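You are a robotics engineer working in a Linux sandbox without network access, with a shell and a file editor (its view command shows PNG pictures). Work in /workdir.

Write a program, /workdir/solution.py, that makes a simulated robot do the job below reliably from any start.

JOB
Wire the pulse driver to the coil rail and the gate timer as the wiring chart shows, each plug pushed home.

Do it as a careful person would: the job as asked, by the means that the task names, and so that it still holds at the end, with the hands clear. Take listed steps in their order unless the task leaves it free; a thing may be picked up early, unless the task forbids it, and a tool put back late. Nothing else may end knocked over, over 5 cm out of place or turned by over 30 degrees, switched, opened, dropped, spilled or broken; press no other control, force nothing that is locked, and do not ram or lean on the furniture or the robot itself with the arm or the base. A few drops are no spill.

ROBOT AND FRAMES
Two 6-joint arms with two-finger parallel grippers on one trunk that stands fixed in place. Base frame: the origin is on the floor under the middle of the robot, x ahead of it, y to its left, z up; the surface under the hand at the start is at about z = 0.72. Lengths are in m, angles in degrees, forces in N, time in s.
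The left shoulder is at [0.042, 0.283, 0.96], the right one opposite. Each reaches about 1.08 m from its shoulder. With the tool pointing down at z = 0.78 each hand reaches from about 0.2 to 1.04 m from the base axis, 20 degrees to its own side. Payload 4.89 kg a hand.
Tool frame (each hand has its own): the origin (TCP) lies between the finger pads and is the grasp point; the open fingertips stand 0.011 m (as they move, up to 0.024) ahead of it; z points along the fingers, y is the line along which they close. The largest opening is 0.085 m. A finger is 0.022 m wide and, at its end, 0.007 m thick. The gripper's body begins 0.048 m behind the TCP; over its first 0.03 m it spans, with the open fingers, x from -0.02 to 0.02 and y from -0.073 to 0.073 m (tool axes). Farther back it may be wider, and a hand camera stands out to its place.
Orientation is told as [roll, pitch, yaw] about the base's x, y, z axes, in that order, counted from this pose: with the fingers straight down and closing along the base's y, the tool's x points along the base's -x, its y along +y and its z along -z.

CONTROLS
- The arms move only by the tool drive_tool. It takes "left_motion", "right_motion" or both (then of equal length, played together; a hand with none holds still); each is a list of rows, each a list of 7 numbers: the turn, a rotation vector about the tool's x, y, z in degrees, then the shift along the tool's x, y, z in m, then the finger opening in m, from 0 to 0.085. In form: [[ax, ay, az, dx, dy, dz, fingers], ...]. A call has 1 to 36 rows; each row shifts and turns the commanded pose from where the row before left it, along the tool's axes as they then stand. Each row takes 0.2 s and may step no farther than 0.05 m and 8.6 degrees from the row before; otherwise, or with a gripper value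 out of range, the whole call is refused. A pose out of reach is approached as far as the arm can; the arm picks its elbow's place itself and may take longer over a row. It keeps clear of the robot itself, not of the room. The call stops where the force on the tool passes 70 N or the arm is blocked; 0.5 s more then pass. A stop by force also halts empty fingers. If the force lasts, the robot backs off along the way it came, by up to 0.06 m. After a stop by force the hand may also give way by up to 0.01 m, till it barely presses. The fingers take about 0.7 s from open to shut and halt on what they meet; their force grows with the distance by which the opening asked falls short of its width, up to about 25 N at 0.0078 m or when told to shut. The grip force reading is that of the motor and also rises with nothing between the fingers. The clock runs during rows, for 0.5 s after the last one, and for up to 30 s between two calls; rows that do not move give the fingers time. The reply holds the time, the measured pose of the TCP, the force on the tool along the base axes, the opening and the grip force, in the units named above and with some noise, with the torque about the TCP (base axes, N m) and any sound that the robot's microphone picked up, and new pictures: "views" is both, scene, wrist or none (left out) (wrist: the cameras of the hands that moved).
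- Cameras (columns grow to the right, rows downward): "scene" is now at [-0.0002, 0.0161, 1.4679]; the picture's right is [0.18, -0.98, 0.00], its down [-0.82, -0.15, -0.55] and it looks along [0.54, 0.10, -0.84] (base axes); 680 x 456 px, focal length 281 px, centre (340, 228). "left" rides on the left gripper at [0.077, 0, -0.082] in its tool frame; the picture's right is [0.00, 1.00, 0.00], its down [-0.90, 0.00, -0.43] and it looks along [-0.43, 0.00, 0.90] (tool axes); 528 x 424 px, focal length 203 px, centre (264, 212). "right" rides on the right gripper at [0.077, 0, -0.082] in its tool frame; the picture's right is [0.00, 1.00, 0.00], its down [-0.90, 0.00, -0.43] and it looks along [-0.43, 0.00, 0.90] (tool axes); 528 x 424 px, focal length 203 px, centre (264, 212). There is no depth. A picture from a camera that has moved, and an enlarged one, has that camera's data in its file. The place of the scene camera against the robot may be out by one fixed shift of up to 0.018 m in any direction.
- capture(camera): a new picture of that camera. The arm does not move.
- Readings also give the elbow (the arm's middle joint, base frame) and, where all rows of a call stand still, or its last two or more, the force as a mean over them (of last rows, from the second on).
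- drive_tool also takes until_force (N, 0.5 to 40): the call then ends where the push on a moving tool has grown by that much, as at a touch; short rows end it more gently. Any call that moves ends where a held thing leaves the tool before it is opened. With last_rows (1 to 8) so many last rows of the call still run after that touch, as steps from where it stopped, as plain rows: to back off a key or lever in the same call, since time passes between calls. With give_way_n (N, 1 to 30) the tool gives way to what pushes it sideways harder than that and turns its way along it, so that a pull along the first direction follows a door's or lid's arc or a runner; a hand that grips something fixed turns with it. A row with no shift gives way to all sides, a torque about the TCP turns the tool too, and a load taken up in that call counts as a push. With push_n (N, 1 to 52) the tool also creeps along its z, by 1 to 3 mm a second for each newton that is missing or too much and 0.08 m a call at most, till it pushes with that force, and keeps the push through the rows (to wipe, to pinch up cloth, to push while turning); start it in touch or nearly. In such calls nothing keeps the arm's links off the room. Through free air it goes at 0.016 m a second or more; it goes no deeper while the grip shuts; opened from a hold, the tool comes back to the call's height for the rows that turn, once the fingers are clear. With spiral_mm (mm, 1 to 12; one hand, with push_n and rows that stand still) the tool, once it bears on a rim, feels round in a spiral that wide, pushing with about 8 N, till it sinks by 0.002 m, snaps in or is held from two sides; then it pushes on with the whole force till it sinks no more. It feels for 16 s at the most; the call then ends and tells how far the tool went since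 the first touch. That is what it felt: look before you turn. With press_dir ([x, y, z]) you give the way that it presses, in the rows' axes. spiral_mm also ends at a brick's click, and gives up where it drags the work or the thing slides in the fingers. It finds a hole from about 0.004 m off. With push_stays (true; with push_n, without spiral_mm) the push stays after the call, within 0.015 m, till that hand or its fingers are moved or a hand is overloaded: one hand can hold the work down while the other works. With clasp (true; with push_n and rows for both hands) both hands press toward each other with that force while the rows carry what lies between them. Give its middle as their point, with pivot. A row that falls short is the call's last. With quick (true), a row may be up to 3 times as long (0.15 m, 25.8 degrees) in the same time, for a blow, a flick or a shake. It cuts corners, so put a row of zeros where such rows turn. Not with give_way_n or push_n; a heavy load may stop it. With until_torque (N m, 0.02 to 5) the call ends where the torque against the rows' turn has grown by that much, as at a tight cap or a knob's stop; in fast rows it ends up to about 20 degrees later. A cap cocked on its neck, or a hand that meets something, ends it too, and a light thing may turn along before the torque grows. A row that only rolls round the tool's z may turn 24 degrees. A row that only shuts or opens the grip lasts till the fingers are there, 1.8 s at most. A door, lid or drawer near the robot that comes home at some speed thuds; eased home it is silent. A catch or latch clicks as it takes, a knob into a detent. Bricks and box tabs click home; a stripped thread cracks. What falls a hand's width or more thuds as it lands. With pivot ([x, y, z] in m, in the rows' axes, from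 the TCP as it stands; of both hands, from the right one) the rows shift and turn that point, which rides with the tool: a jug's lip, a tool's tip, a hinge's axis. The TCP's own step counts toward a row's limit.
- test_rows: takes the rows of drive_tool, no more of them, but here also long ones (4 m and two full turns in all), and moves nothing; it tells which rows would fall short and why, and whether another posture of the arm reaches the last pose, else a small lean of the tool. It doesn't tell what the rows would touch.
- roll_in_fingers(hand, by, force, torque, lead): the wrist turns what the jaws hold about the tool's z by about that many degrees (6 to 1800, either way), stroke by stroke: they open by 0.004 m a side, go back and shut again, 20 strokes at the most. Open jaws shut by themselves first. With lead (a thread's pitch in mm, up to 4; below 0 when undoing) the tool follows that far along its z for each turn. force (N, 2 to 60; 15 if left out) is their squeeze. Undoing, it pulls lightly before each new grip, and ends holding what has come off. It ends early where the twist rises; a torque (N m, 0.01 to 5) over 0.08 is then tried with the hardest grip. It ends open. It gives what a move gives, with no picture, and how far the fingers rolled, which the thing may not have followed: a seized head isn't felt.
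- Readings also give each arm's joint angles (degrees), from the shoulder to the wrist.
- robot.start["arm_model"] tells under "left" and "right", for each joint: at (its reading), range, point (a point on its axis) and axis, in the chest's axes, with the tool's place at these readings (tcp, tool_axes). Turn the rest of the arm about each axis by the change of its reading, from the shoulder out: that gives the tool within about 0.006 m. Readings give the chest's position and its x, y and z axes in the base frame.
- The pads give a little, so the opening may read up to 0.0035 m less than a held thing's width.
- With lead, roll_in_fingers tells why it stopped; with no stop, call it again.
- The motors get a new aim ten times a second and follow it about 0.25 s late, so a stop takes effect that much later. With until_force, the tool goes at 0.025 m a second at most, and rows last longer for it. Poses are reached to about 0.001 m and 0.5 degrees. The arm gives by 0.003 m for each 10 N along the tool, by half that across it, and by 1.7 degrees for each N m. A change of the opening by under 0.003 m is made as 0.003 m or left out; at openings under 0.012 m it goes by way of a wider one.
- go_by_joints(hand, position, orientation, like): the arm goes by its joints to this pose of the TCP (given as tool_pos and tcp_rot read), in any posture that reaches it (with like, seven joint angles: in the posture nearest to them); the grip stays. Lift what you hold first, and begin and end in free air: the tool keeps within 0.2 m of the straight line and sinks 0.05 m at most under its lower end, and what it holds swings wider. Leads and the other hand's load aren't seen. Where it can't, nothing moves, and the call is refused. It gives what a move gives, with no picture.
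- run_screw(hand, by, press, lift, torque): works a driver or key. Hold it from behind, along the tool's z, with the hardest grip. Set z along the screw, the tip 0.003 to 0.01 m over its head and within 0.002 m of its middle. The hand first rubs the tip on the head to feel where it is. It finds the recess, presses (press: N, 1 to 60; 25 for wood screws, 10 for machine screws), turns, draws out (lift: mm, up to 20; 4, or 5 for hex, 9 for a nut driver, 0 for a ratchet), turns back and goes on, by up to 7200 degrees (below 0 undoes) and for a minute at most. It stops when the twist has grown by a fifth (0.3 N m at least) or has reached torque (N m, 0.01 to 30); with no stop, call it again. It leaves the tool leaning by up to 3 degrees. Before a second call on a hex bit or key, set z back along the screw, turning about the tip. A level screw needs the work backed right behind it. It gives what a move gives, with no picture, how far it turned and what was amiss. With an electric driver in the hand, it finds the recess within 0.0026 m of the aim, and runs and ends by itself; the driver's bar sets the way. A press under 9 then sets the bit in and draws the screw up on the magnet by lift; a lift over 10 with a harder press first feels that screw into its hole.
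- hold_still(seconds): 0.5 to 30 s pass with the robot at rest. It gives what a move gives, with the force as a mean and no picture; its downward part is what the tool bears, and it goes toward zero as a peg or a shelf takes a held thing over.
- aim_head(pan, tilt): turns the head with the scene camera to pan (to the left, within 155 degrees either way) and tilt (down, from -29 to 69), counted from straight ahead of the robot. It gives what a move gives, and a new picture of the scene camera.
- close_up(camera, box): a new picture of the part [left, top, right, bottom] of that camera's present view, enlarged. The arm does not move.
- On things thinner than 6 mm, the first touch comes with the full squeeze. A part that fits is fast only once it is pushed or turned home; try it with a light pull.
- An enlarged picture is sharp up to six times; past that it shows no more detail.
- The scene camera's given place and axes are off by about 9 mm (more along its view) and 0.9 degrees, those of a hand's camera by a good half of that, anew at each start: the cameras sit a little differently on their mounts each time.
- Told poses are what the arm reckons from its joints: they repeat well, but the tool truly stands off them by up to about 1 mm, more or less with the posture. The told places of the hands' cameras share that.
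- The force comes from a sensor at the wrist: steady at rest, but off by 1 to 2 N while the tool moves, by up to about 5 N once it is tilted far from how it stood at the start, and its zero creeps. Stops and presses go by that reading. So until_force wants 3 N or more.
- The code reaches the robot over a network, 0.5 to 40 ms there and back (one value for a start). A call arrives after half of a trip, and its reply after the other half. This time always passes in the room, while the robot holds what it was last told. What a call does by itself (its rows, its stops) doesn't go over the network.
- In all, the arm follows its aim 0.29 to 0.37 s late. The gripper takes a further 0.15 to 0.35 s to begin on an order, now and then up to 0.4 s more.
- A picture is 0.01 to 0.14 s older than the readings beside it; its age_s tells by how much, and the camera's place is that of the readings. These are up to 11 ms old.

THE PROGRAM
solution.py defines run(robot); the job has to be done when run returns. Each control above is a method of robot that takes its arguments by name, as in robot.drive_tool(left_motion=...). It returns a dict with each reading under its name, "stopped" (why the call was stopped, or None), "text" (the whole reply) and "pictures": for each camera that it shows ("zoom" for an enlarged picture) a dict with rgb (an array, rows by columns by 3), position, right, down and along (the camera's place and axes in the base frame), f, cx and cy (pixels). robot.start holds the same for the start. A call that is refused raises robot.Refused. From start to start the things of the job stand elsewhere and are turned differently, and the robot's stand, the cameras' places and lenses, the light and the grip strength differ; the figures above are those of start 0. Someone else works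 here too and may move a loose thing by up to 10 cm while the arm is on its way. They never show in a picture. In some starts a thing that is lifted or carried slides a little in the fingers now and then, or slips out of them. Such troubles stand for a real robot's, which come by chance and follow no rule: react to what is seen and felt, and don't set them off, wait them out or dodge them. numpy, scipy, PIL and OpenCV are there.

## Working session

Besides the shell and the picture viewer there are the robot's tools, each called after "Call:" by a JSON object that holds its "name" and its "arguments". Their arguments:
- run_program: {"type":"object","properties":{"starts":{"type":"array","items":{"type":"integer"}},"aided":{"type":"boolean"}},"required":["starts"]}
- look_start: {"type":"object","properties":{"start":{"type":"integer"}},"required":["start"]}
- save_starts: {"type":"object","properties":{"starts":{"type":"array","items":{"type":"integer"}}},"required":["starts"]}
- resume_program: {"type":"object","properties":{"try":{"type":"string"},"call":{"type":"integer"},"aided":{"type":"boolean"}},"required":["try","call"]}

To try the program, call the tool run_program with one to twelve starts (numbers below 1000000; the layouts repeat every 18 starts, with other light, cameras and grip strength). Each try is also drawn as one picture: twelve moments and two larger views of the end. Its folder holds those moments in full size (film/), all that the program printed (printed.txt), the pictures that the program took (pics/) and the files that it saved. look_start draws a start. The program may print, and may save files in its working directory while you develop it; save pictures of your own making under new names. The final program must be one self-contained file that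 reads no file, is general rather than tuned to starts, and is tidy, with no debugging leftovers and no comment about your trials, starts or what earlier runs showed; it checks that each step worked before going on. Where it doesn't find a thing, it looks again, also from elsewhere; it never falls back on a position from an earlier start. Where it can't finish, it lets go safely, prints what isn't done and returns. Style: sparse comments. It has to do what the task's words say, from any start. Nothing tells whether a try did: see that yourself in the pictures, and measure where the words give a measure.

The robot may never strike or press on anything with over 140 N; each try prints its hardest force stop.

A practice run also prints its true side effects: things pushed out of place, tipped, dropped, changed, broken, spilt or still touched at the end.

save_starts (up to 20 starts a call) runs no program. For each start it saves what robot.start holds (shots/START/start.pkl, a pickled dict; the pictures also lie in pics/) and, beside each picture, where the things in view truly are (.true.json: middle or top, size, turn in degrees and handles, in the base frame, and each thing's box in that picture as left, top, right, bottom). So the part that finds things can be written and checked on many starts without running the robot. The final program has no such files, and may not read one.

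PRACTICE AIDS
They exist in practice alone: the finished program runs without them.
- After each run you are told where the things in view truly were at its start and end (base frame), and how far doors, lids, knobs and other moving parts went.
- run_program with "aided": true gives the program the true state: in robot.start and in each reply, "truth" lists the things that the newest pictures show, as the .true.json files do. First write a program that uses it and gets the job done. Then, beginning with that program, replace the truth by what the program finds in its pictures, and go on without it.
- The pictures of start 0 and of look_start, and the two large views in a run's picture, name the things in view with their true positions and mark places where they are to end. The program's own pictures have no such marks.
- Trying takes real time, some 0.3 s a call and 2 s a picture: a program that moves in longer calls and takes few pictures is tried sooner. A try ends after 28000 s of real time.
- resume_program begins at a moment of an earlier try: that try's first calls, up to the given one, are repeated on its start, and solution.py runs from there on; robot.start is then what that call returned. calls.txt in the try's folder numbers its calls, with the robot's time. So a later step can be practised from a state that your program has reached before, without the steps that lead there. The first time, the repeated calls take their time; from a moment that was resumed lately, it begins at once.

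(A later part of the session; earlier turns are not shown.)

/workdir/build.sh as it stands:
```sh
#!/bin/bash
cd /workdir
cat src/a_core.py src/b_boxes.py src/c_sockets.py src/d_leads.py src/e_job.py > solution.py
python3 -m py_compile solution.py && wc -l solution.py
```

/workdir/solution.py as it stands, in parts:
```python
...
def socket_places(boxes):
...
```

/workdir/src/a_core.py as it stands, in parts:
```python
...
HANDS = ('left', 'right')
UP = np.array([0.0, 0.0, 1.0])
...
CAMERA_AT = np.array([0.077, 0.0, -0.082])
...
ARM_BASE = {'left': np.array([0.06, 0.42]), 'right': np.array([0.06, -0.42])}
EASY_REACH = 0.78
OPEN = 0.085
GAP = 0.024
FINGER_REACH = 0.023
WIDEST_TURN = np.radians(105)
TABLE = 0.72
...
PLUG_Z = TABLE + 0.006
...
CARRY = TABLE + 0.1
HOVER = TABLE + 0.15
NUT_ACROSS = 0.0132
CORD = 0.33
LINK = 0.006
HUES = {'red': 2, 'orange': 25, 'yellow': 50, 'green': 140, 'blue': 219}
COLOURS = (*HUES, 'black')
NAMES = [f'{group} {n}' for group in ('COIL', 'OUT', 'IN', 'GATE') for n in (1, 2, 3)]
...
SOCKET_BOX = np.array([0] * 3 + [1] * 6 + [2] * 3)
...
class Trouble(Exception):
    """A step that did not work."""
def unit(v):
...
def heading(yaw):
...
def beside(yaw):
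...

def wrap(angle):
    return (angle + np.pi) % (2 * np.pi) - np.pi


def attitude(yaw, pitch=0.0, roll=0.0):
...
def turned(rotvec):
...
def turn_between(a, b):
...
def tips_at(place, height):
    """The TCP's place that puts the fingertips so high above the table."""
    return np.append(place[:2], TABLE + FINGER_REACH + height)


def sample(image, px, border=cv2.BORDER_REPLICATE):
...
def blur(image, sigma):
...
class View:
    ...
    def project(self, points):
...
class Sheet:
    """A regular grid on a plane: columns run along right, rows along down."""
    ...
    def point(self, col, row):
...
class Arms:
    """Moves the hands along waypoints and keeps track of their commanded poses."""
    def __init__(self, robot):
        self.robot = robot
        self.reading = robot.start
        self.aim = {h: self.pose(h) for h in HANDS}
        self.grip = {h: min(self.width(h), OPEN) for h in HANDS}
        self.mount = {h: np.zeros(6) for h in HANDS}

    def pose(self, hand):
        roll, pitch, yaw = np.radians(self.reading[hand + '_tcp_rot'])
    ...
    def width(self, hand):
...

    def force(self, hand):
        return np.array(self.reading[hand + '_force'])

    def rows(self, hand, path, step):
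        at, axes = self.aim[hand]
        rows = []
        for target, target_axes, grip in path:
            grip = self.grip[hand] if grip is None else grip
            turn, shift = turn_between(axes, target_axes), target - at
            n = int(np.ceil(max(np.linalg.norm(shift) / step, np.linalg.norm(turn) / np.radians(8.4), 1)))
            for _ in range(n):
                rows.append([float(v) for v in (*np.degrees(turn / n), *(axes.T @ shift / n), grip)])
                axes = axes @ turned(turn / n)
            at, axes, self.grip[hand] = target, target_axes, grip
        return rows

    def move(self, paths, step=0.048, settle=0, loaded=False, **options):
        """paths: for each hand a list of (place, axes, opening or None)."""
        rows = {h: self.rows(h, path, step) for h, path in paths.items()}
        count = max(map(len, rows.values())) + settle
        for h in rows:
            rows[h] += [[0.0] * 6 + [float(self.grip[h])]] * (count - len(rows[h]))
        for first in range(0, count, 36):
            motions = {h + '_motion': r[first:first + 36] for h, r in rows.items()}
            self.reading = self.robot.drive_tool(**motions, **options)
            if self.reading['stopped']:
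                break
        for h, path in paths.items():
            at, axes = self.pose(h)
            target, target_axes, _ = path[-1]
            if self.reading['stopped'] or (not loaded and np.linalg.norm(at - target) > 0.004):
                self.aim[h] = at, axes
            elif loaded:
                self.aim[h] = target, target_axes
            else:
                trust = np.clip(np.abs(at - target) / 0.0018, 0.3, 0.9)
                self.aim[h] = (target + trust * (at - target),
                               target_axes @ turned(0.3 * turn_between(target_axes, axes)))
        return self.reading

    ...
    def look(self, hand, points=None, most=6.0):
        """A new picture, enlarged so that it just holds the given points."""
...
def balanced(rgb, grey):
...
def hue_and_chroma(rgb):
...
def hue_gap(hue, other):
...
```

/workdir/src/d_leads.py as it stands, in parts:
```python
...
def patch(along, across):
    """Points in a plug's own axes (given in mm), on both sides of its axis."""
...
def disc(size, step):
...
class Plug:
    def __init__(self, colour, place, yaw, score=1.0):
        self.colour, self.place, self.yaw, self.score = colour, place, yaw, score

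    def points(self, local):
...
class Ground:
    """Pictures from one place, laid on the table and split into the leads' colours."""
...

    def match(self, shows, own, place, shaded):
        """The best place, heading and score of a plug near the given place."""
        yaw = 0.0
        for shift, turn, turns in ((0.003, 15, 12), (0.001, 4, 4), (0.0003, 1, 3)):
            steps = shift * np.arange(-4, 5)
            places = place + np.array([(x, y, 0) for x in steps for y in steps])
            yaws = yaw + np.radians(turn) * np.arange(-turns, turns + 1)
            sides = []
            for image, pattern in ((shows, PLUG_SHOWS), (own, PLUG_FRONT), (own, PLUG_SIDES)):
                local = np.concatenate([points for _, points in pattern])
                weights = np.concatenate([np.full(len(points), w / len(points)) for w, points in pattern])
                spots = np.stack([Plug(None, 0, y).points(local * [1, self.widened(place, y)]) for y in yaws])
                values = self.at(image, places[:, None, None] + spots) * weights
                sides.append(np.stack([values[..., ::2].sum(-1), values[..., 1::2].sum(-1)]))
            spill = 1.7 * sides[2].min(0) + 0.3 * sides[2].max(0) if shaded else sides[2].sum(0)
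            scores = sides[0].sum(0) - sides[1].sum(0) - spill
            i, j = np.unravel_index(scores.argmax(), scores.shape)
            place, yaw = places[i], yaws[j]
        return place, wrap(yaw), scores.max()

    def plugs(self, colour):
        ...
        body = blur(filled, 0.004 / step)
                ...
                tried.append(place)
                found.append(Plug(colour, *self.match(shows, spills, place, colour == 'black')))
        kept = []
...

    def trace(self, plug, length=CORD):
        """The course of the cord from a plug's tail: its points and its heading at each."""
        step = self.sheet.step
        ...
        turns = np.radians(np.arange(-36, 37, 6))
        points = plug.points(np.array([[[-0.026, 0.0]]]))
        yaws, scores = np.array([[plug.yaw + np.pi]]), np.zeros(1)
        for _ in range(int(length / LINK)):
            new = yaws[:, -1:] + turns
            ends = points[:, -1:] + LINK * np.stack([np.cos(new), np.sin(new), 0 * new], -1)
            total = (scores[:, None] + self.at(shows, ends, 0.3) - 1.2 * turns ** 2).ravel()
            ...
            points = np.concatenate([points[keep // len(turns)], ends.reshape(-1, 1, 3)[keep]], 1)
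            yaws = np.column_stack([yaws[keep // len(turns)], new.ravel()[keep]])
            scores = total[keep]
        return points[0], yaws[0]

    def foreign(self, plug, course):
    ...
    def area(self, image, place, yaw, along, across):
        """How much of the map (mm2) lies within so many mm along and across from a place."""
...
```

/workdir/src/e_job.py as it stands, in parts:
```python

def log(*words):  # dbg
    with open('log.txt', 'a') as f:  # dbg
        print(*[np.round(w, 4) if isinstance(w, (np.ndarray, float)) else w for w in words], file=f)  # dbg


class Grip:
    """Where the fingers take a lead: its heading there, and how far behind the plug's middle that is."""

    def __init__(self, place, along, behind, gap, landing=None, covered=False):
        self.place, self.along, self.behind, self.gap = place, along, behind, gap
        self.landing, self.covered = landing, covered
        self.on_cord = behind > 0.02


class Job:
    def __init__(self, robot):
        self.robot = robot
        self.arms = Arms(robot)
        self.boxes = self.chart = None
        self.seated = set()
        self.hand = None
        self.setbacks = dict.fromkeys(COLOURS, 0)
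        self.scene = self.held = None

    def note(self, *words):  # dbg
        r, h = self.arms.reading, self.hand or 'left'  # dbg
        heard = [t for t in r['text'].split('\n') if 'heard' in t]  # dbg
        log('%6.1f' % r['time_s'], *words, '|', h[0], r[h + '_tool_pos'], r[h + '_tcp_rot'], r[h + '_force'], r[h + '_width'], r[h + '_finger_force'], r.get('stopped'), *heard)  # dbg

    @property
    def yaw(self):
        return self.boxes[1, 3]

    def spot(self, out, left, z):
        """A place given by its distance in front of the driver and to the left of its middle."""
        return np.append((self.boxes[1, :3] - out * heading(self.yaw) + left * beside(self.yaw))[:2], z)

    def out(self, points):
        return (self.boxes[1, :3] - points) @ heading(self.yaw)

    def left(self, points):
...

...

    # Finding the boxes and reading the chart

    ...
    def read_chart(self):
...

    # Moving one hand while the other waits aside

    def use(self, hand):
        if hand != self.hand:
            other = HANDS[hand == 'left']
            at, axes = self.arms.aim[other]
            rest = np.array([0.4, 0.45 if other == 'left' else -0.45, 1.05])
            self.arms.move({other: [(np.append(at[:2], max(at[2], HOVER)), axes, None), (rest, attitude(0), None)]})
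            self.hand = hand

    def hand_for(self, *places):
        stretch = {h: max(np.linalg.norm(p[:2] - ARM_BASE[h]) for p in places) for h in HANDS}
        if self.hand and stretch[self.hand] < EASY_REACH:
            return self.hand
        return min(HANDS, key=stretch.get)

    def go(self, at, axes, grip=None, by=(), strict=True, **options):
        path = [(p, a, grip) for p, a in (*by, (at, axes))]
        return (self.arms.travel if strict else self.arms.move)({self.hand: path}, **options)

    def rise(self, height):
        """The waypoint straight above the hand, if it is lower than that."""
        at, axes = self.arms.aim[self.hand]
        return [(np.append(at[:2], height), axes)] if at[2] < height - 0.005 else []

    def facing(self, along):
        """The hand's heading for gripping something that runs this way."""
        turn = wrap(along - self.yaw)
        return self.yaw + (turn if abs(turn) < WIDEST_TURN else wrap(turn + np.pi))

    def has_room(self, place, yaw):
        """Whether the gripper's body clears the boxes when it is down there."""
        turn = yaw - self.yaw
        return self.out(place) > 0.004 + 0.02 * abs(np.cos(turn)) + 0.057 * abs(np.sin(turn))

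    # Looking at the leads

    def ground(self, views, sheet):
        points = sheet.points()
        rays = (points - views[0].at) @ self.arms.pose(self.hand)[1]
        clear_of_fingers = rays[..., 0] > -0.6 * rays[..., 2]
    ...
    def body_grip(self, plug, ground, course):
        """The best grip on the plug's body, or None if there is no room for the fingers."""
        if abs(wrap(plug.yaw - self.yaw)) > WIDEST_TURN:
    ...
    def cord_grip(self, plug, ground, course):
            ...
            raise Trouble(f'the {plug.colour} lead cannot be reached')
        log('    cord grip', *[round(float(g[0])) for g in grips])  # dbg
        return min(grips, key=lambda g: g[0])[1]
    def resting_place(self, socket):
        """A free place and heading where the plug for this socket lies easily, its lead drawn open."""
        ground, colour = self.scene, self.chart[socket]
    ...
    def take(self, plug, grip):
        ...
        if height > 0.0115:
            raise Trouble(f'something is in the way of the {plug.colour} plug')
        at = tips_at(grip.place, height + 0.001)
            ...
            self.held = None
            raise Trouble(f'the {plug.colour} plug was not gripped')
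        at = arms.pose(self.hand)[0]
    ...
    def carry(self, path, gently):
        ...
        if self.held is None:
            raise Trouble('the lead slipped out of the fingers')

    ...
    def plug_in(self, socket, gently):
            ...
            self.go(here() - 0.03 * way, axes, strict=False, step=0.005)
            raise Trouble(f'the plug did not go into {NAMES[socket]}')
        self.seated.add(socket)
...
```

View /workdir/v/a.png

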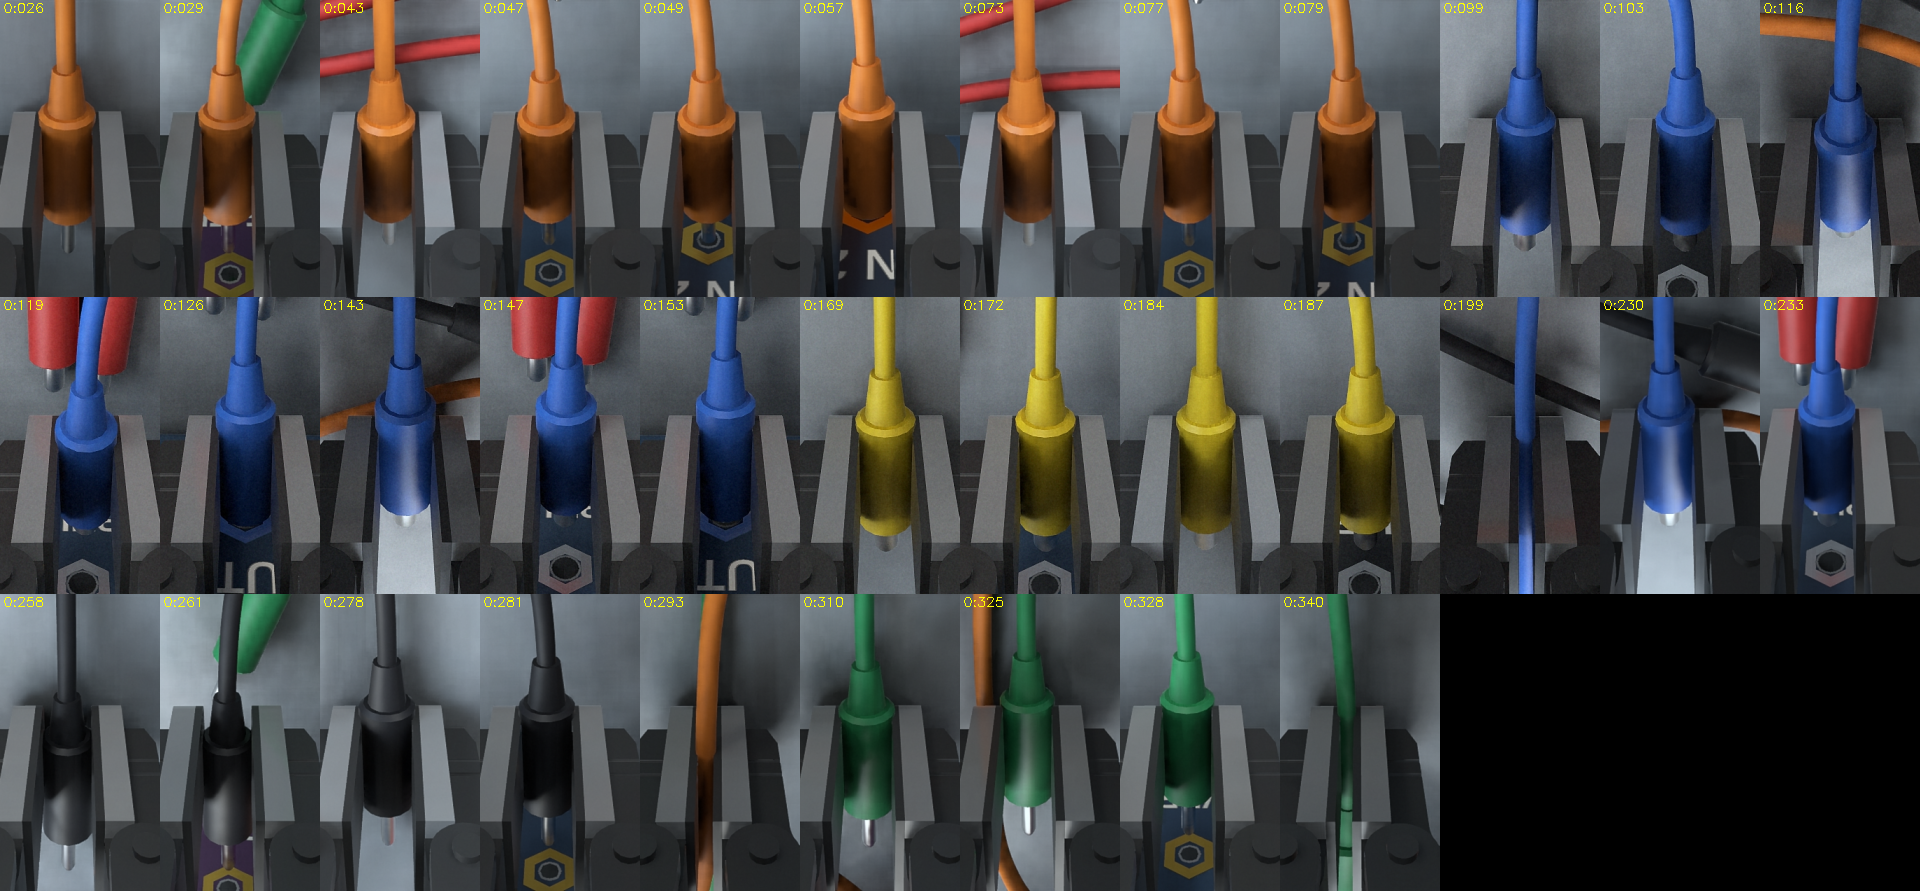

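```bash
cd /workdir && cp -r src src_v1 && python3 - <<'E'
import re
p='src/a_core.py'; s=open(p).read()
s=s.replace("""EASY_REACH = 0.78
""","""SIDE = {'left': 1, 'right': -1}
EASY_REACH = 0.78
FULL_REACH = 0.88
""")
s=s.replace("""CORD = 0.33
""","""PLUG_HALF = 0.014
PLUG_TAIL = 0.026
CORD = 0.33
""")
a=s.index("    def rows(self, hand, path, step):"); b=s.index("        for first in range(0, count, 36):")
s=s[:a]+'''    def rows(self, paths, step):
        """Rows that bring the hands to each of their waypoints at the same time."""
        poses, rows = dict(self.aim), {h: [] for h in paths}
        for waypoints in zip(*paths.values()):
            moves = [(turn_between(poses[h][1], axes), at - poses[h][0]) for h, (at, axes, _) in zip(paths, waypoints)]
            n = int(np.ceil(max(max(np.linalg.norm(shift) / step, np.linalg.norm(turn) / np.radians(8.4), 1)
                                for turn, shift in moves)))
            for h, (turn, shift), (target, target_axes, grip) in zip(paths, moves, waypoints):
                axes = poses[h][1]
                self.grip[h] = self.grip[h] if grip is None else grip
                for _ in range(n):
                    rows[h].append([float(v) for v in (*np.degrees(turn / n), *(axes.T @ shift / n), self.grip[h])])
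                    axes = axes @ turned(turn / n)
                poses[h] = target, target_axes
        return rows

    def drive(self, **arguments):
        self.reading = self.robot.drive_tool(**arguments)
        self.snapped |= 'snap' in self.reading['text']

    def move(self, paths, step=0.048, settle=0, loaded=False, **options):
        """paths: for each hand equally many waypoints (place, axes, opening or None)."""
        rows = {h: r + [[0.0] * 6 + [float(self.grip[h])]] * settle for h, r in self.rows(paths, step).items()}
        count = max(map(len, rows.values()))
'''+s[b:]
s=s.replace("""            motions = {h + '_motion': r[first:first + 36] for h, r in rows.items()}
            self.reading = self.robot.drive_tool(**motions, **options)
""","""            self.drive(**{h + '_motion': r[first:first + 36] for h, r in rows.items()}, **options)
""")
s=s.replace("""        self.mount = {h: np.zeros(6) for h in HANDS}
""","""        self.mount = {h: np.zeros(6) for h in HANDS}
        self.snapped = False
""")
s=s.replace("""    def force(self, hand):
        return np.array(self.reading[hand + '_force'])

""","")
s=s.replace("""def wrap(angle):""","""def yaw_of(way):
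    return np.arctan2(way[1], way[0])


def level(place, z):
    return np.append(place[:2], z)


def wrap(angle):""")
s=s.replace("return np.append(place[:2], TABLE + FINGER_REACH + height)","return level(place, TABLE + FINGER_REACH + height)")
open(p,'w').write(s)

p='src/d_leads.py'; s=open(p).read()
s=s.replace('''    def __init__(self, colour, place, yaw, score=1.0):
        self.colour, self.place, self.yaw, self.score = colour, place, yaw, score
''','''    """A plug on the table; score is 0 where it is hidden and only its cord's course tells its place."""

    def __init__(self, colour, place, yaw, score=0.0, course=None):
        self.colour, self.place, self.yaw, self.score, self.course = colour, place, yaw, score, course

    @classmethod
    def ending(cls, colour, course):
        """The plug at the end of a course."""
        way = unit(course[-1] - course[-4])
        return cls(colour, course[-1] + PLUG_TAIL * way, yaw_of(way), 0.0, course[::-1])
''')
s=s.replace("def match(self, shows, own, place, shaded):","def match(self, shows, own, place):")
s=s.replace("spill = 1.7 * sides[2].min(0) + 0.3 * sides[2].max(0) if shaded else sides[2].sum(0)","""# A shadow or the lead's other plug may lie along one side.
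            spill = 1.7 * sides[2].min(0) + 0.3 * sides[2].max(0)""")
s=s.replace("self.match(shows, spills, place, colour == 'black')","self.match(shows, spills, place)")
s=s.replace('''"""The course of the cord from a plug's tail: its points and its heading at each."""''','''"""The course of the cord from a plug's tail."""''')
s=s.replace("points = plug.points(np.array([[[-0.026, 0.0]]]))","points = plug.points(np.array([[[-PLUG_TAIL, 0.0]]]))")
s=s.replace("""        yaws, scores = np.array([[plug.yaw + np.pi]]), np.zeros(1)
        for _ in range(int(length / LINK)):
            new = yaws[:, -1:] + turns
""","""        yaws, scores = np.array([plug.yaw + np.pi]), np.zeros(1)
        for _ in range(int(length / LINK)):
            new = yaws[:, None] + turns
""")
s=s.replace("""            yaws = np.column_stack([yaws[keep // len(turns)], new.ravel()[keep]])
            scores = total[keep]
        return points[0], yaws[0]
""",'''            yaws, scores = new.ravel()[keep], total[keep]
        return points[0]

    def shown(self, colour, course):
        """How much of a course shows the colour."""
        return self.at(self.sure[colour], course).mean()

    def legs(self, colour):
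        """The two courses that run from a lead's outermost bend to its ends, or None."""
        labels, count = ndimage.label(blur(self.sure[colour], 0.001 / self.sheet.step) > 0.55)
        sizes = np.bincount(labels.ravel())[1:] * self.sheet.step ** 2
        found = []
        for k in np.argsort(-sizes)[:5]:
            if sizes[k] > 6e-5:
                cells = np.argwhere(labels == k + 1)
                row, col = cells[cells[:, 0] > cells[:, 0].max() - 0.004 / self.sheet.step].mean(0)
                ways = (self.sheet.right, -self.sheet.right)
                starts = [Plug(colour, self.sheet.point(col, row) + PLUG_TAIL * way, yaw_of(way)) for way in ways]
                found.append([self.trace(start, CORD / 2) for start in starts])
        return max(found, key=lambda legs: self.shown(colour, np.concatenate(legs)), default=None)

    def refit(self, colour, course):
        """A course that was seen from elsewhere, shifted sideways onto the cord."""
        across = np.cross(UP, unit(np.gradient(course, axis=0)))
        shifts = np.linspace(-0.012, 0.012, 49)
        shows = self.at(self.sure[colour], course[:, None] + shifts[:, None] * across[:, None])
        shows = ndimage.gaussian_filter(shows, (1.5, 3), mode='nearest') - 15 * np.abs(shifts)
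        return course + shifts[shows.argmax(1), None] * across
''')
open(p,'w').write(s)

s=open('src/e_job.py').read()
survey=s[s.index("    # Finding the boxes and reading the chart"):s.index("    # Moving one hand while the other waits aside")]
head='''

def log(*words):  # dbg
    with open('log.txt', 'a') as f:  # dbg
        print(*[np.round(w, 4) if isinstance(w, (np.ndarray, float)) else w for w in words], file=f)  # dbg


class Bench:
    """The boxes and the chart, and the hands' moves and looks in front of them."""

    def __init__(self, robot):
        self.robot = robot
        self.arms = Arms(robot)
        self.boxes = self.chart = self.hand = None
        self.seated = set()
        self.held = dict.fromkeys(HANDS)

    def note(self, *words):  # dbg
        r, h = self.arms.reading, self.hand or 'left'  # dbg
        heard = [t for t in r['text'].split('\\n') if 'heard' in t]  # dbg
        log('%6.1f' % r['time_s'], *words, '|', h[0], r[h + '_tool_pos'], r[h + '_tcp_rot'], r[h + '_force'], r[h + '_width'], r[h + '_finger_force'], r.get('stopped'), *heard)  # dbg

    @property
    def yaw(self):
        return self.boxes[1, 3]

    @property
    def sockets(self):
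        return socket_places(self.boxes)

    @property
    def other(self):
        return HANDS[self.hand == 'left']

    def spot(self, out, left, z):
        """A place given by its distance in front of the driver and to the left of its middle."""
        return level(self.boxes[1, :3] - out * heading(self.yaw) + left * beside(self.yaw), z)

    def out(self, points):
        return (self.boxes[1, :3] - points) @ heading(self.yaw)

    def left(self, points):
        return (points - self.boxes[1, :3]) @ beside(self.yaw)

    def pair(self, colour):
        """The left and the right socket of a lead."""
        return [k for k in range(12) if self.chart[k] == colour]

'''
moves='''    # Moving one hand while the other waits

    def use(self, hand):
        """Makes a hand the working one; the other goes aside unless it holds something."""
        if hand != self.hand:
            self.hand = hand
            if not self.held[self.other]:
                self.park(self.other)

    def park(self, hand):
        at, axes = self.arms.aim[hand]
        rest = np.array([0.4, 0.6 * SIDE[hand], 1.05]) if self.boxes is None else self.spot(0.18, 0.55 * SIDE[hand], 1.05)
        self.arms.move({hand: [(level(at, max(at[2], HOVER)), axes, None), (rest, attitude(0), None)]})

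    def stretch(self, hand, *places):
        return max(np.linalg.norm(p[:2] - ARM_BASE[hand]) for p in places)

    def hand_for(self, *places):
        if self.hand and self.stretch(self.hand, *places) < EASY_REACH:
            return self.hand
        return min(HANDS, key=lambda hand: self.stretch(hand, *places))

    def go(self, at, axes, grip=None, by=(), strict=True, **options):
        path = [(p, a, grip) for p, a in (*by, (at, axes))]
        return (self.arms.travel if strict else self.arms.move)({self.hand: path}, **options)

    def rise(self, height):
        """The waypoint straight above the hand, if it is lower than that."""
        at, axes = self.arms.aim[self.hand]
        return [(level(at, height), axes)] if at[2] < height - 0.005 else []

    def facing(self, along):
        """The hand's heading for gripping something that runs this way."""
        turn = wrap(along - self.yaw)
        return self.yaw + (turn if abs(turn) < WIDEST_TURN else wrap(turn + np.pi))

    def has_room(self, place, yaw, gap):
        """Whether the gripper clears the boxes and the plugs in them when it is down there."""
        turn = yaw - self.yaw
        if self.out(place) < 0.004 + 0.02 * abs(np.cos(turn)) + 0.057 * abs(np.sin(turn)):
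            return False
        tails = self.sockets[sorted(self.seated), None] - np.outer([0.02, 0.03, 0.04], heading(self.yaw)) - place
        return not np.any((np.abs(tails @ heading(yaw)) < 0.017) & (np.abs(tails @ beside(yaw)) < gap / 2 + 0.02))

    # Looking at the leads

    def ground(self, views, sheet):
        points = sheet.points()
        rays = (points - views[0].at) @ self.arms.pose(self.hand)[1]
        clear_of_fingers = rays[..., 0] > -0.6 * rays[..., 2]
        return Ground(views, sheet, clear_of_fingers & (self.out(points) > 0.004))

    def overview(self, left=0.0):
        self.go(self.spot(0.11, left, TABLE + 0.29), attitude(self.yaw), GAP, by=self.rise(HOVER), settle=1)
        views = [self.arms.look(self.hand, [self.spot(out, side, PLUG_Z) for out in (-0.02, 0.3) for side in half])
                 for half in ((0.35, -0.025), (0.025, -0.35))]
        return self.ground(views, Sheet(self.spot(0.155, 0, PLUG_Z), -beside(self.yaw), -heading(self.yaw), 0.74, 0.31, 0.001))

    def look_down(self, place, along):
        """Looks from straight above a place at what lies behind and around it."""
        yaw = self.yaw + np.clip(wrap(self.facing(along) - self.yaw), -1.2, 1.2)
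        at = level(place + CAMERA_AT[0] * heading(yaw), HOVER)
        at[:2] -= unit(at[:2] - ARM_BASE[self.hand]) * max(self.stretch(self.hand, at) - FULL_REACH - 0.02, 0)
        self.go(at, attitude(yaw), GAP, by=self.rise(HOVER), settle=1)
        sheet = Sheet(level(place, PLUG_Z) - 0.02 * heading(along), -beside(yaw), -heading(yaw), 0.2, 0.2, 0.0006)
        return self.ground([self.arms.look(self.hand, sheet.points()[::20, ::20])], sheet)

    def seen_in(self, ground, socket):
        """How a plug in a socket appears on the table's plane."""
        ray = self.sockets[socket] - PLUG_HALF * heading(self.yaw) - ground.eye
        return Plug(self.chart[socket], ground.eye + ray * (PLUG_Z - ground.eye[2]) / ray[2], self.yaw)

    def loose(self, ground, colour):
        """The plugs of a colour on the table, without those that are in their sockets."""
        inside = [self.seen_in(ground, k).points(np.array([[0, 0], [-0.016, 0]])) for k in self.pair(colour) if k in self.seated]
        return [plug for plug in ground.plugs(colour)
                if all(np.linalg.norm(plug.place - p, axis=-1).min() > 0.012 for p in inside)]

    def ends(self, ground, colour):
        """The loose ends of a lead, each with the course of its cord."""
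        seated = [k for k in self.pair(colour) if k in self.seated]
        plugs = self.loose(ground, colour)
        for plug in plugs:
            plug.course = ground.trace(plug)
            plug.score -= max(0.7 - ground.shown(colour, plug.course), 0)
        plugs = sorted((p for p in plugs if p.score > 0.55), key=lambda p: -p.score)
        if seated:
            hidden = Plug.ending(colour, ground.trace(self.seen_in(ground, seated[0])))
            return [next((p for p in plugs if p.score > 0.85 or np.linalg.norm(p.place - hidden.place) < 0.04), hidden)]
        if plugs:
            hidden = Plug.ending(colour, plugs[0].course)
            twins = (p for p in plugs[1:] if p.score > 0.85 or np.linalg.norm(p.place - hidden.place) < 0.03)
            return [plugs[0], next(twins, hidden)]
        legs = ground.legs(colour)
        if legs is None:
            return []
        course = np.concatenate([legs[0][:0:-1], legs[1]])
        return [Plug.ending(colour, course), Plug.ending(colour, course[::-1])]

    def inspect(self, plug, within):
        """Looks closely where a plug should be; gives it as it lies now or None, and what lies around."""
        for _ in range(2):
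            ground = self.look_down(plug.place, plug.yaw)
            near = [p for p in self.loose(ground, plug.colour) if np.linalg.norm(p.place - plug.place) < within]
            if not near:
                return None, ground
            found = max(near, key=lambda p: p.score - 3 * np.linalg.norm(p.place - plug.place))
            if np.linalg.norm(found.place - plug.place) < 0.02:
                break
            plug, within = found, 0.02
        found.course = ground.trace(found, 0.06)
        return found, ground

    def held_colour(self):
        at, axes = self.arms.pose(self.hand)
        line = at + np.outer(np.linspace(-0.002, 0.014, 17), axes[:, 0]) + 0.016 * axes[:, 2]
        view = self.arms.look(self.hand, line + 0.02 * axes[:, 1] * np.resize([1, -1], (17, 1)), 4)
        rgb = balanced(np.median(sample(blur(view.rgb, 2), view.project(line)), axis=0), np.median(view.rgb, axis=(0, 1)))
        hue, chroma, value = hue_and_chroma(rgb)
        log('    colour', np.round(rgb), float(hue), float(chroma))  # dbg
        return min(HUES, key=lambda c: hue_gap(hue, HUES[c])) if chroma > 0.35 and chroma * value > 8 else 'black'

    def plug_gaps(self):
        """How far the plug in each socket stands out beyond its place at home; None for an empty socket."""
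        gaps = []
        for group in range(4):
            sockets = range(3 * group, 3 * group + 3)
            middle = self.sockets[sockets[1]] - 0.025 * heading(self.yaw)
            self.use(self.hand_for(middle))
            self.go(level(middle + CAMERA_AT[0] * heading(self.yaw), HOVER + 0.04), attitude(self.yaw), GAP,
                    by=self.rise(HOVER), settle=1)
            sheet = Sheet(middle - 0.015 * heading(self.yaw), -beside(self.yaw), -heading(self.yaw), 0.14, 0.08, 0.0004)
            ground = self.ground([self.arms.look(self.hand, sheet.points()[::20, ::20])], sheet)
            gaps += [ground.standing_out(self.chart[k], self.sockets[k], self.boxes[SOCKET_BOX[k], 3]) for k in sockets]
        self.note('gaps', [g if g is None else round(float(g) * 1000, 1) for g in gaps])  # dbg
        return gaps
'''
open('src/e_bench.py','w').write(head+survey+moves)

p='src/d_leads.py'; s=open(p).read()
s+='''
    def standing_out(self, colour, socket, yaw):
        """How far a plug's shoulder lies beyond its place at home in this socket, or None without a plug."""
        outs = np.arange(0.008, 0.056, 0.0005)
        local = patch(-1000 * outs, (3.5, 4.5))
        wide = self.at(self.shares[colour], Plug(None, socket, yaw).points(local)).reshape(len(outs), -1).mean(1)
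        fit = np.cumsum(wide - 0.5)
        gap = outs[fit.argmax()] - 2 * PLUG_HALF
        return gap if fit.max() > 8 and gap < 0.016 else None
'''
open(p,'w').write(s)
E
git mv 2>/dev/null; rm src/e_job.py
cat > src/f_job.py <<'E'


class Grip:
    """Where the fingers take a lead: its heading there, and how far behind the plug's middle that is."""

    def __init__(self, plug, place, along, behind, gap, crowded):
        self.plug, self.place, self.along, self.behind, self.gap = plug, place, along, behind, gap
        self.crowded = crowded
        self.on_cord = behind > 0.02
        self.socket = self.ahead = self.below = None


class Job(Bench):
    def __init__(self, robot):
        super().__init__(robot)
        self.setbacks = dict.fromkeys(COLOURS, 0)
        self.scene = None

    # Choosing what to do next

    def cover(self, colour, plug):
        """How far a lead, once it is plugged in, lies over a loose plug: 0 to 1."""
        sides = self.left(self.sockets[self.pair(colour)])
        share = np.linspace(-1, 1, 81)
        outs = 0.19 - 0.17 * share ** 2
        inward = np.clip((outs - 0.045) / 0.145, 0, 1) ** 1.8
        lefts = sides.mean() + np.sign(share) * (1 - inward) * np.ptp(sides) / 2
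        distance = np.hypot(outs - self.out(plug.place), lefts - self.left(plug.place)).min()
        return np.clip((0.026 - distance) / 0.014, 0, 1)

    def hindrance(self, plugs, colour):
        """How much a lead of this colour lies in the way of these plugs and on top of their cord."""
        shows = self.scene.sure[colour] * (self.scene.sure[colour] > 0.6)
        beside_plugs = sum(self.scene.area(shows, p.place, p.yaw, 14, 18) for p in plugs)
        return min(beside_plugs / 150, 1.5) + min(self.scene.at(shows, plugs[0].course).sum() / 2, 1)

    def next_lead(self, ends):
        """The first of the leads in that order which buries the fewest plugs."""
        done = [c for c in COLOURS if self.seated.issuperset(self.pair(c))]
        cover = {(a, b): np.array([self.cover(a, p) for p in ends[b]]) for a in COLOURS for b in ends}
        hinder = {(a, b): self.hindrance(ends[a], b) for a in ends for b in ends if a != b}

        def burden(order):
            total = 0
            for k, colour in enumerate(order):
                covers = np.max([0 * cover[colour, colour]] + [cover[c, colour] for c in (*done, *order[:k])], axis=0)
                total += covers.sum() + 3 * covers.prod() + sum(hinder[colour, c] for c in order[k + 1:])
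                total += k * (0.5 * (len(ends[colour]) == 1) - 0.3 * max(self.setbacks[colour] - 1, 0))
            return total

        order = min(itertools.permutations(ends), key=burden)
        self.note('order', *order, float(burden(order)))  # dbg
        return order[0]

    def plan(self, plug, far):
        """The hand and socket for an end, whether the other hand takes the far end, and what that costs."""
        pair, ground = self.pair(plug.colour), self.scene
        cost = ground.area(ground.foreign(plug, plug.course[:5]), plug.place, plug.yaw, 12, 18) / 8 + 100 * (1 - plug.score)
        if far is None:
            socket = next(k for k in pair if k not in self.seated)
            return cost, self.hand_for(plug.place, self.sockets[socket]), socket, False
        side = int(self.left(plug.place) < self.left(far.place))
        hand, socket = HANDS[side], pair[side]
        if max(self.stretch(hand, plug.place), self.stretch(HANDS[1 - side], far.place)) < FULL_REACH:
            return cost + 150 * max(SIDE[hand] * self.left(far.place) - 0.1, 0), hand, socket, True
        return cost + 20 - 100 * self.spread(socket, far), self.hand_for(plug.place, self.sockets[socket]), socket, False

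    def spread(self, socket, far):
        """How wide a lead is drawn open between a socket and its far end."""
        side = 1 if socket == self.pair(far.colour)[0] else -1
        return side * (self.left(self.sockets[socket]) - self.left(far.place))

    def body_grip(self, plug, ground):
        """The best grip on the plug's body, or None if there is no room for the fingers."""
        if abs(wrap(plug.yaw - self.yaw)) > WIDEST_TURN:
            return None
        foreign = ground.foreign(plug, plug.course[:5])
        bodies = cv2.morphologyEx(foreign, cv2.MORPH_OPEN, disc(0.008, ground.sheet.step))
        grips = []
        # A grip behind the plug's middle keeps the gripper clear of the boxes when the plug is home.
        for behind, off, gap in itertools.product((5, 8, 11), (0, 2, -2, 4, -4), (26, 20)):
            place = plug.points(np.array([-behind, off]) / 1000)
            if (gap - 12) / 2 - abs(off) >= 2 and self.has_room(place, plug.yaw, gap / 1000):
                cords, plugs = (ground.area(image, place, plug.yaw, 12, gap / 2 + 8) for image in (foreign, bodies))
                on_top = ground.area(foreign, plug.points(np.array([-behind / 1000, 0])), plug.yaw, 12, 6)
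                if plugs < 20 and on_top < 8:
                    cost = cords + 3 * plugs + 3 * behind + 3 * abs(off) - gap
                    grips.append((cost, Grip(plug, place, plug.yaw, behind / 1000, gap / 1000, cords > 15)))
        log('    grip', *[(round(float(c)), g.behind, g.gap, g.crowded) for c, g in sorted(grips, key=lambda g: g[0])[:1]])  # dbg
        return min(grips, key=lambda g: g[0], default=(0, None))[1]

    def cord_grips(self, plug, ground, course):
        """Grips on the cord behind a plug, each with its cost."""
        foreign = np.maximum(ground.foreign(plug, course), ~ground.seen)
        grips = []
        for k in range(2, min(len(course) - 2, 24)):
            along, behind = yaw_of(course[k - 2] - course[k + 2]), PLUG_TAIL + LINK * k
            hidden = (1 - ground.at(ground.sure[plug.colour], course[k - 2:k + 3])).sum()
            if hidden < 3 and self.has_room(course[k], self.facing(along), 0.017):
                near, far = (ground.area(foreign, course[k], along, 13, across) for across in (8, 17))
                grips.append((3 * near + far + 20 * hidden + 800 * behind, Grip(plug, course[k], along, behind, 0.017, far > 15)))
        return grips

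    def cord_grip(self, plugs):
        """The best grip on the cord behind one of these plugs, seen closely."""
        grips = [grip for plug in plugs for grip in self.cord_grips(plug, self.scene, plug.course)]
        if grips:
            rough = min(grips, key=lambda g: g[0])[1]
            self.use(self.hand_for(rough.place))
            ground = self.look_down(rough.place, rough.along)
            grips = self.cord_grips(rough.plug, ground, ground.refit(rough.plug.colour, rough.plug.course))
        if not grips:
            raise Trouble(f'the {plugs[0].colour} lead cannot be reached')
        log('    cord grip', *[(round(float(c)), round(g.behind, 3)) for c, g in sorted(grips, key=lambda g: g[0])[:3]])  # dbg
        return min(grips, key=lambda g: g[0])[1]

    def resting_place(self, socket):
        """A free place and heading where the plug for this socket lies easily, its lead drawn open."""
        ground, colour = self.scene, self.chart[socket]
        start = self.left(self.sockets[sum(self.pair(colour)) - socket])
        side = np.sign(self.left(self.sockets[socket]) - start)
        taken = np.clip(sum(s for c, s in ground.sure.items() if c != colour) + ~ground.seen, 0, 1)
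        places = []
        for span, swing in itertools.product(np.arange(0.13, 0.26, 0.01), np.radians((0, 8, 16, 24, 32, 40))):
            place = self.spot(0.05 + 0.2 * np.sin(swing) + 0.2 * span, start + side * (span + 0.02) * np.cos(swing), PLUG_Z)
            yaw = self.yaw + side * min(3.7 * span + 1.3 * swing + 0.2, 1.6)
            cost = ground.area(taken, place, yaw, 28, 22) + 2 * ground.area(taken, place, yaw, 28, 8)
            places.append((cost + 1500 * abs(span - 0.2) + 100 * abs(swing - 0.25), place, yaw))
        return min(places, key=lambda p: p[0])[1:]

    # Taking a lead, carrying it and laying it down

    def touch_down(self, place, axes):
        self.go(tips_at(place, -0.006), axes, strict=False, step=0.004, until_force=4)
        return self.arms.pose(self.hand)[0][2] - FINGER_REACH - TABLE

    def take(self, grip):
        arms, hand, plug = self.arms, self.hand, grip.plug
        axes, above = attitude(self.facing(grip.along)), tips_at(grip.place, 0.0185)
        by = [(tips_at(grip.place, 0.07), axes)]
        self.note('take', plug.colour, NAMES[grip.socket], grip.behind, grip.crowded, round(self.out(plug.place), 3), round(self.left(plug.place), 3), round(np.degrees(plug.yaw)), float(plug.score))  # dbg
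        if grip.crowded:
            # Shut fingers pass between the cords and push them aside as they open.
            self.go(tips_at(grip.place, 0.045), axes, 0.0, by=by, settle=1)
            self.go(above, axes, step=0.005, until_force=6)
            self.go(above, axes, grip.gap, strict=False, settle=1)
        else:
            self.go(above, axes, grip.gap, by=by, settle=1)
        height = self.touch_down(grip.place, axes)
        self.note('down', height)  # dbg
        if height > 0.0075:
            raise Trouble(f'something is in the way of the {plug.colour} plug')
        at = tips_at(grip.place, height + 0.001)
        arms.move({hand: [(at, axes, None), (at, axes, 0.0)]})
        self.note('shut')  # dbg
        least, most = (0.0012, 0.0095) if grip.on_cord else (0.0105, 0.014)
        if not least < arms.width(hand) < most or self.held_colour() != plug.colour:
            raise Trouble(f'the {plug.colour} plug was not gripped')
        at = arms.pose(hand)[0]
        grip.below = at[2] - PLUG_Z
        grip.ahead = PLUG_HALF + (plug.place - at) @ heading(plug.yaw)
        self.held[hand] = grip

    def carry(self, path, **options):
        """Carries what is held and stops if its cord catches; a hand with the lead's other end keeps alongside."""
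        paths = {self.hand: [(at, axes, None) for at, axes in path]}
        if self.held[self.other]:
            paths[self.other] = [(self.spot(max(self.out(at), 0.08), self.left(at) + 0.21 * SIDE[self.other], max(at[2], CARRY)),
                                  attitude(self.yaw), None) for at, _ in path]
        self.haul(paths, **options)

    def haul(self, paths, strict=True):
        try:
            (self.arms.travel if strict else self.arms.move)(paths, step=0.02, until_force=9, settle=1)
        finally:
            lost = [h for h in paths if self.arms.width(h) < (0.001 if self.held[h].on_cord else 0.009)]
            self.held.update(dict.fromkeys(lost))
        if self.hand in lost:
            raise Trouble('the lead slipped out of the fingers')

    def lift(self):
        for at, axes in self.rise(CARRY):
            self.haul({self.hand: [(at, axes, None)]})

    def take_far_end(self, far, socket):
        """Draws the lead open, and further if need be, till the other hand gets its far end."""
        first, second, side = self.hand, self.other, SIDE[self.hand]
        out, left = max(0.24 - self.out(far.place), 0), self.left(far.place)
        for span in (0.25, 0.33, 0.38):
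            at = self.spot(0.24, left + side * max(span ** 2 - out ** 2, 0.19 ** 2) ** 0.5, CARRY)
            axes = attitude(self.yaw + side * 0.8)
            self.use(first)
            self.haul({first: [(p, a, None) for p, a in (*self.rise(CARRY), (at, axes), (at - 0.03 * UP, axes))]}, strict=False)
            if self.arms.reading['stopped']:
                return
            way = level(far.place - at, 0)
            far.place = far.place - unit(way) * max(np.linalg.norm(way) - 0.3, 0)
            self.use(second)
            plug, ground = self.inspect(far, 0.06)
            grip = plug and self.body_grip(plug, ground)
            far = plug or far
            if grip:
                grip.socket = socket
                try:
                    self.take(grip)
                    return self.lift()
                except Trouble as trouble:
                    self.note('TROUBLE far', trouble)  # dbg
                    self.put_back()

    def lay_down(self):
        grip = self.held[self.hand]
        place, yaw = self.resting_place(grip.socket)
        at, axes = self.arms.aim[self.hand]
        turn = wrap(yaw_of(-axes[:, 0]) - self.yaw) + wrap(yaw - grip.along)
        new_axes = attitude(self.yaw + np.clip(turn, -WIDEST_TURN, WIDEST_TURN))
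        place = place - grip.behind * heading(yaw)
        # A plug that hangs from its cord is dragged into line.
        first = place + 0.6 * grip.behind * heading(yaw)
        path = [(level(first, CARRY), new_axes), (tips_at(first, 0.03), new_axes), (tips_at(place, 0.018), new_axes)]
        if at[2] < CARRY - 0.01:
            back = at - grip.on_cord * 0.03 * heading(grip.along)
            back = back if self.out(back) >= min(self.out(at), 0.07) else at
            path = [(back + 0.012 * UP, axes), (level(back, CARRY), axes)] + path
        self.carry(path)
        self.touch_down(place, new_axes)
        self.note('laid', round(self.out(place), 3), round(self.left(place), 3), round(np.degrees(yaw)))  # dbg
        self.let_go()

    def put_back(self):
        """Sets down what is held, clear of the boxes, about where the hand is."""
        if self.held[self.hand]:
            at, axes = self.arms.aim[self.hand]
            at = self.spot(np.clip(self.out(at), 0.08, 0.25), min(self.left(at), 0.3), at[2])
            self.go(at, axes, strict=False, step=0.005, until_force=9)
            self.touch_down(self.arms.aim[self.hand][0], axes)
        self.let_go()

    def let_go(self):
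        if self.arms.grip[self.hand] == 0:
            self.go(*self.arms.aim[self.hand], 0.021, strict=False, loaded=True, settle=1)
        self.held[self.hand] = None

    # Pushing a plug home

    def press(self, home, yaw, force):
        """A straight push toward home; tells whether the plug has snapped in."""
        way, axes = heading(yaw), attitude(yaw)
        start = home + way * ((self.arms.aim[self.hand][0] - home) @ way)
        self.go(home + 0.02 * way, axes, by=[(start, axes)], strict=False, loaded=True, step=0.003, until_force=force)
        self.note('press', force, (self.arms.pose(self.hand)[0] - home) * 1000)  # dbg
        return self.arms.snapped

    def feel_for_hole(self):
        arms, hand = self.arms, self.hand
        arms.drive(**{hand + '_motion': [[0.0] * 7] * 3}, push_n=14, spiral_mm=6, press_dir=[-1, 0, 0])
        arms.aim[hand] = arms.pose(hand)
        self.note('spiral')  # dbg
        return arms.snapped

    def reseat(self, socket, gap):
        """Grips a plug that stands so far out of its socket and presses it; tells whether it is home."""
        arms, hand, yaw = self.arms, self.hand, self.boxes[SOCKET_BOX[socket], 3]
        way, axes = heading(yaw), attitude(yaw)
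        home = self.sockets[socket] - (PLUG_HALF + 0.006) * way + 0.018 * UP
        at = home - gap * way
        self.go(at, axes, 0.021, strict=False, step=0.005, until_force=6)
        arms.move({hand: [(at, axes, None), (at, axes, 0.0)]})
        self.note('regrip')  # dbg
        gripped = arms.width(hand) > 0.0105
        if gripped:
            self.press(home, yaw, 36)
        there = gripped and (arms.snapped or (home - arms.pose(hand)[0]) @ way < 0.004)
        self.let_go()
        return there

    def plug_in(self):
        arms, hand, grip = self.arms, self.hand, self.held[self.hand]
        socket, yaw = grip.socket, self.boxes[SOCKET_BOX[grip.socket], 3]
        way, axes = heading(yaw), attitude(yaw)
        home = self.sockets[socket] - grip.ahead * way + grip.below * UP
        ready = home - 0.022 * way
        at = arms.aim[hand][0]
        path = [(level(ready - 0.03 * way, CARRY), axes), (level(ready - 0.005 * way, CARRY), axes), (ready, axes)]
        if self.held[self.other] and np.linalg.norm(at - ready) > 0.15:
            path[:1] = [(level(at, HOVER), axes), (level(ready - 0.05 * way, HOVER), axes)]
        self.lift()
        grip.along = yaw
        self.carry(path)
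        self.go(ready, axes, strict=False, settle=1)
        self.note('ready', NAMES[socket], (arms.pose(hand)[0] - ready) * 1000, grip.ahead, grip.below)  # dbg
        self.robot.close_up(camera=hand, box=[198, 205, 330, 311])  # dbg

        def short():
            return (home - arms.pose(hand)[0]) @ way

        def here():
            return arms.pose(hand)[0] + short() * way

        arms.snapped = False
        if not self.press(home, yaw, 22) and short() < 0.007:
            self.press(here(), yaw, 36)
        if not arms.snapped and short() > 0.004:
            self.robot.close_up(camera=hand, box=[198, 205, 330, 311])  # dbg
            if not self.feel_for_hole() and short() < 0.009:
                self.press(here(), yaw, 36)
        if not arms.snapped and short() > 0.004:
            self.robot.close_up(camera=hand, box=[198, 205, 330, 311])  # dbg
            self.go(here() - 0.03 * way, axes, strict=False, step=0.005)
            raise Trouble(f'the plug did not go into {NAMES[socket]}')
        self.let_go()
        if not arms.snapped and not self.reseat(socket, 0.002):
            raise Trouble(f'the plug is not home in {NAMES[socket]}')
        self.seated.add(socket)

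    def check_sockets(self):
        """Compares the sockets with what is thought to be in them, and feels those that differ."""
        for socket, gap in enumerate(self.plug_gaps()):
            if (gap is None) == (socket in self.seated) or (gap or 0) > 0.005:
                gap, at = max(gap or 0, 0), self.sockets[socket] - 0.02 * heading(self.yaw)
                self.use(self.hand_for(at))
                self.go(level(at - gap * heading(self.yaw), CARRY), attitude(self.yaw), 0.021,
                        by=[*self.rise(HOVER), (level(at, HOVER), attitude(self.yaw))], settle=1)
                self.arms.snapped = False
                (self.seated.add if self.reseat(socket, gap) else self.seated.discard)(socket)

    # The job

    def pick_up(self, ends):
        """Takes a lead by one plug or by both, or else pulls a plug into the open by its cord."""
        colour = ends[0].colour
        fars = ends[::-1] if len(ends) == 2 else [None]
        plans = sorted(((*self.plan(plug, far), plug, far) for plug, far in zip(ends, fars)), key=lambda p: p[0])
        for p in plans:  # dbg
            log('    plan', colour, round(float(p[0])), p[1], NAMES[p[2]], p[3], round(self.out(p[4].place), 3), round(self.left(p[4].place), 3), round(np.degrees(p[4].yaw)), round(float(p[4].score), 2))  # dbg
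        for _, hand, socket, both, plug, far in plans[::1 if self.setbacks[colour] % 3 == 0 else -1]:
            if plug.score > 0 and self.setbacks[colour] % 3 < 2:
                self.use(hand)
                found, ground = self.inspect(plug, 0.018)
                grip = found and self.body_grip(found, ground)
                if grip:
                    grip.socket = socket
                    self.take(grip)
                    if both:
                        self.take_far_end(far, sum(self.pair(colour)) - socket)
                    elif far and self.spread(socket, far) < 0.17:
                        # The far end would be drawn up against the boxes.
                        self.lay_down()
                    return
        grip = self.cord_grip(ends)
        grip.socket = next(socket for _, _, socket, _, plug, _ in plans if plug is grip.plug)
        self.take(grip)
        self.lay_down()

    def attempt(self, action, *arguments):
        try:
            action(*arguments)
        except Trouble as trouble:
            self.note('TROUBLE', trouble)  # dbg
            return False
        return True

    def holding(self):
        """The hands that hold something, the one for the outer socket first."""
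        return sorted((h for h in HANDS if self.held[h]), key=lambda h: SOCKET_BOX[self.held[h].socket] == 1)

    def wire_lead(self, ends):
        """One go at a lead; tells whether all went well."""
        well = self.attempt(self.pick_up, ends)
        for action in (self.plug_in, self.lay_down):
            for hand in self.holding():
                if self.held[hand] and (action == self.lay_down or not self.held[hand].on_cord):
                    self.use(hand)
                    well &= self.attempt(action)
        self.free_hands()
        return well

    def free_hands(self):
        for hand in (self.hand, self.other):
            if self.arms.grip[hand] == 0:
                self.use(hand)
                self.put_back()

    def wire(self):
        lost = 0
        for _ in range(16):
            if len(self.seated) == 12:
                self.check_sockets()
                if len(self.seated) == 12:
                    return
            self.scene = self.overview((0, 0.1, -0.1)[(lost + max(self.setbacks.values()) // 3) % 3])
            ends = {c: self.ends(self.scene, c) for c in COLOURS if not self.seated.issuperset(self.pair(c))}
            ends = {c: plugs for c, plugs in ends.items() if plugs}
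            if not ends:
                lost += 1
                continue
            colour = self.next_lead(ends)
            if not self.wire_lead(ends[colour]):
                self.setbacks[colour] += 1
                self.check_sockets()


def run(robot):
    job = Job(robot)
    try:
        job.survey()
        job.read_chart()
        job.wire()
    except (Trouble, robot.Refused) as trouble:
        print(trouble)
    if job.hand:
        job.free_hands()
        job.park(job.hand)
    missing = [name for k, name in enumerate(NAMES) if k not in job.seated]
    print('Not plugged in: ' + ', '.join(missing) if missing else 'All twelve plugs are home.')
E
sed -i 's#src/e_job.py#src/e_bench.py src/f_job.py#' build.sh && ./build.sh && python3 -m pyflakes solution.py 2>/dev/null | head
```

```text
1307 solution.py
```

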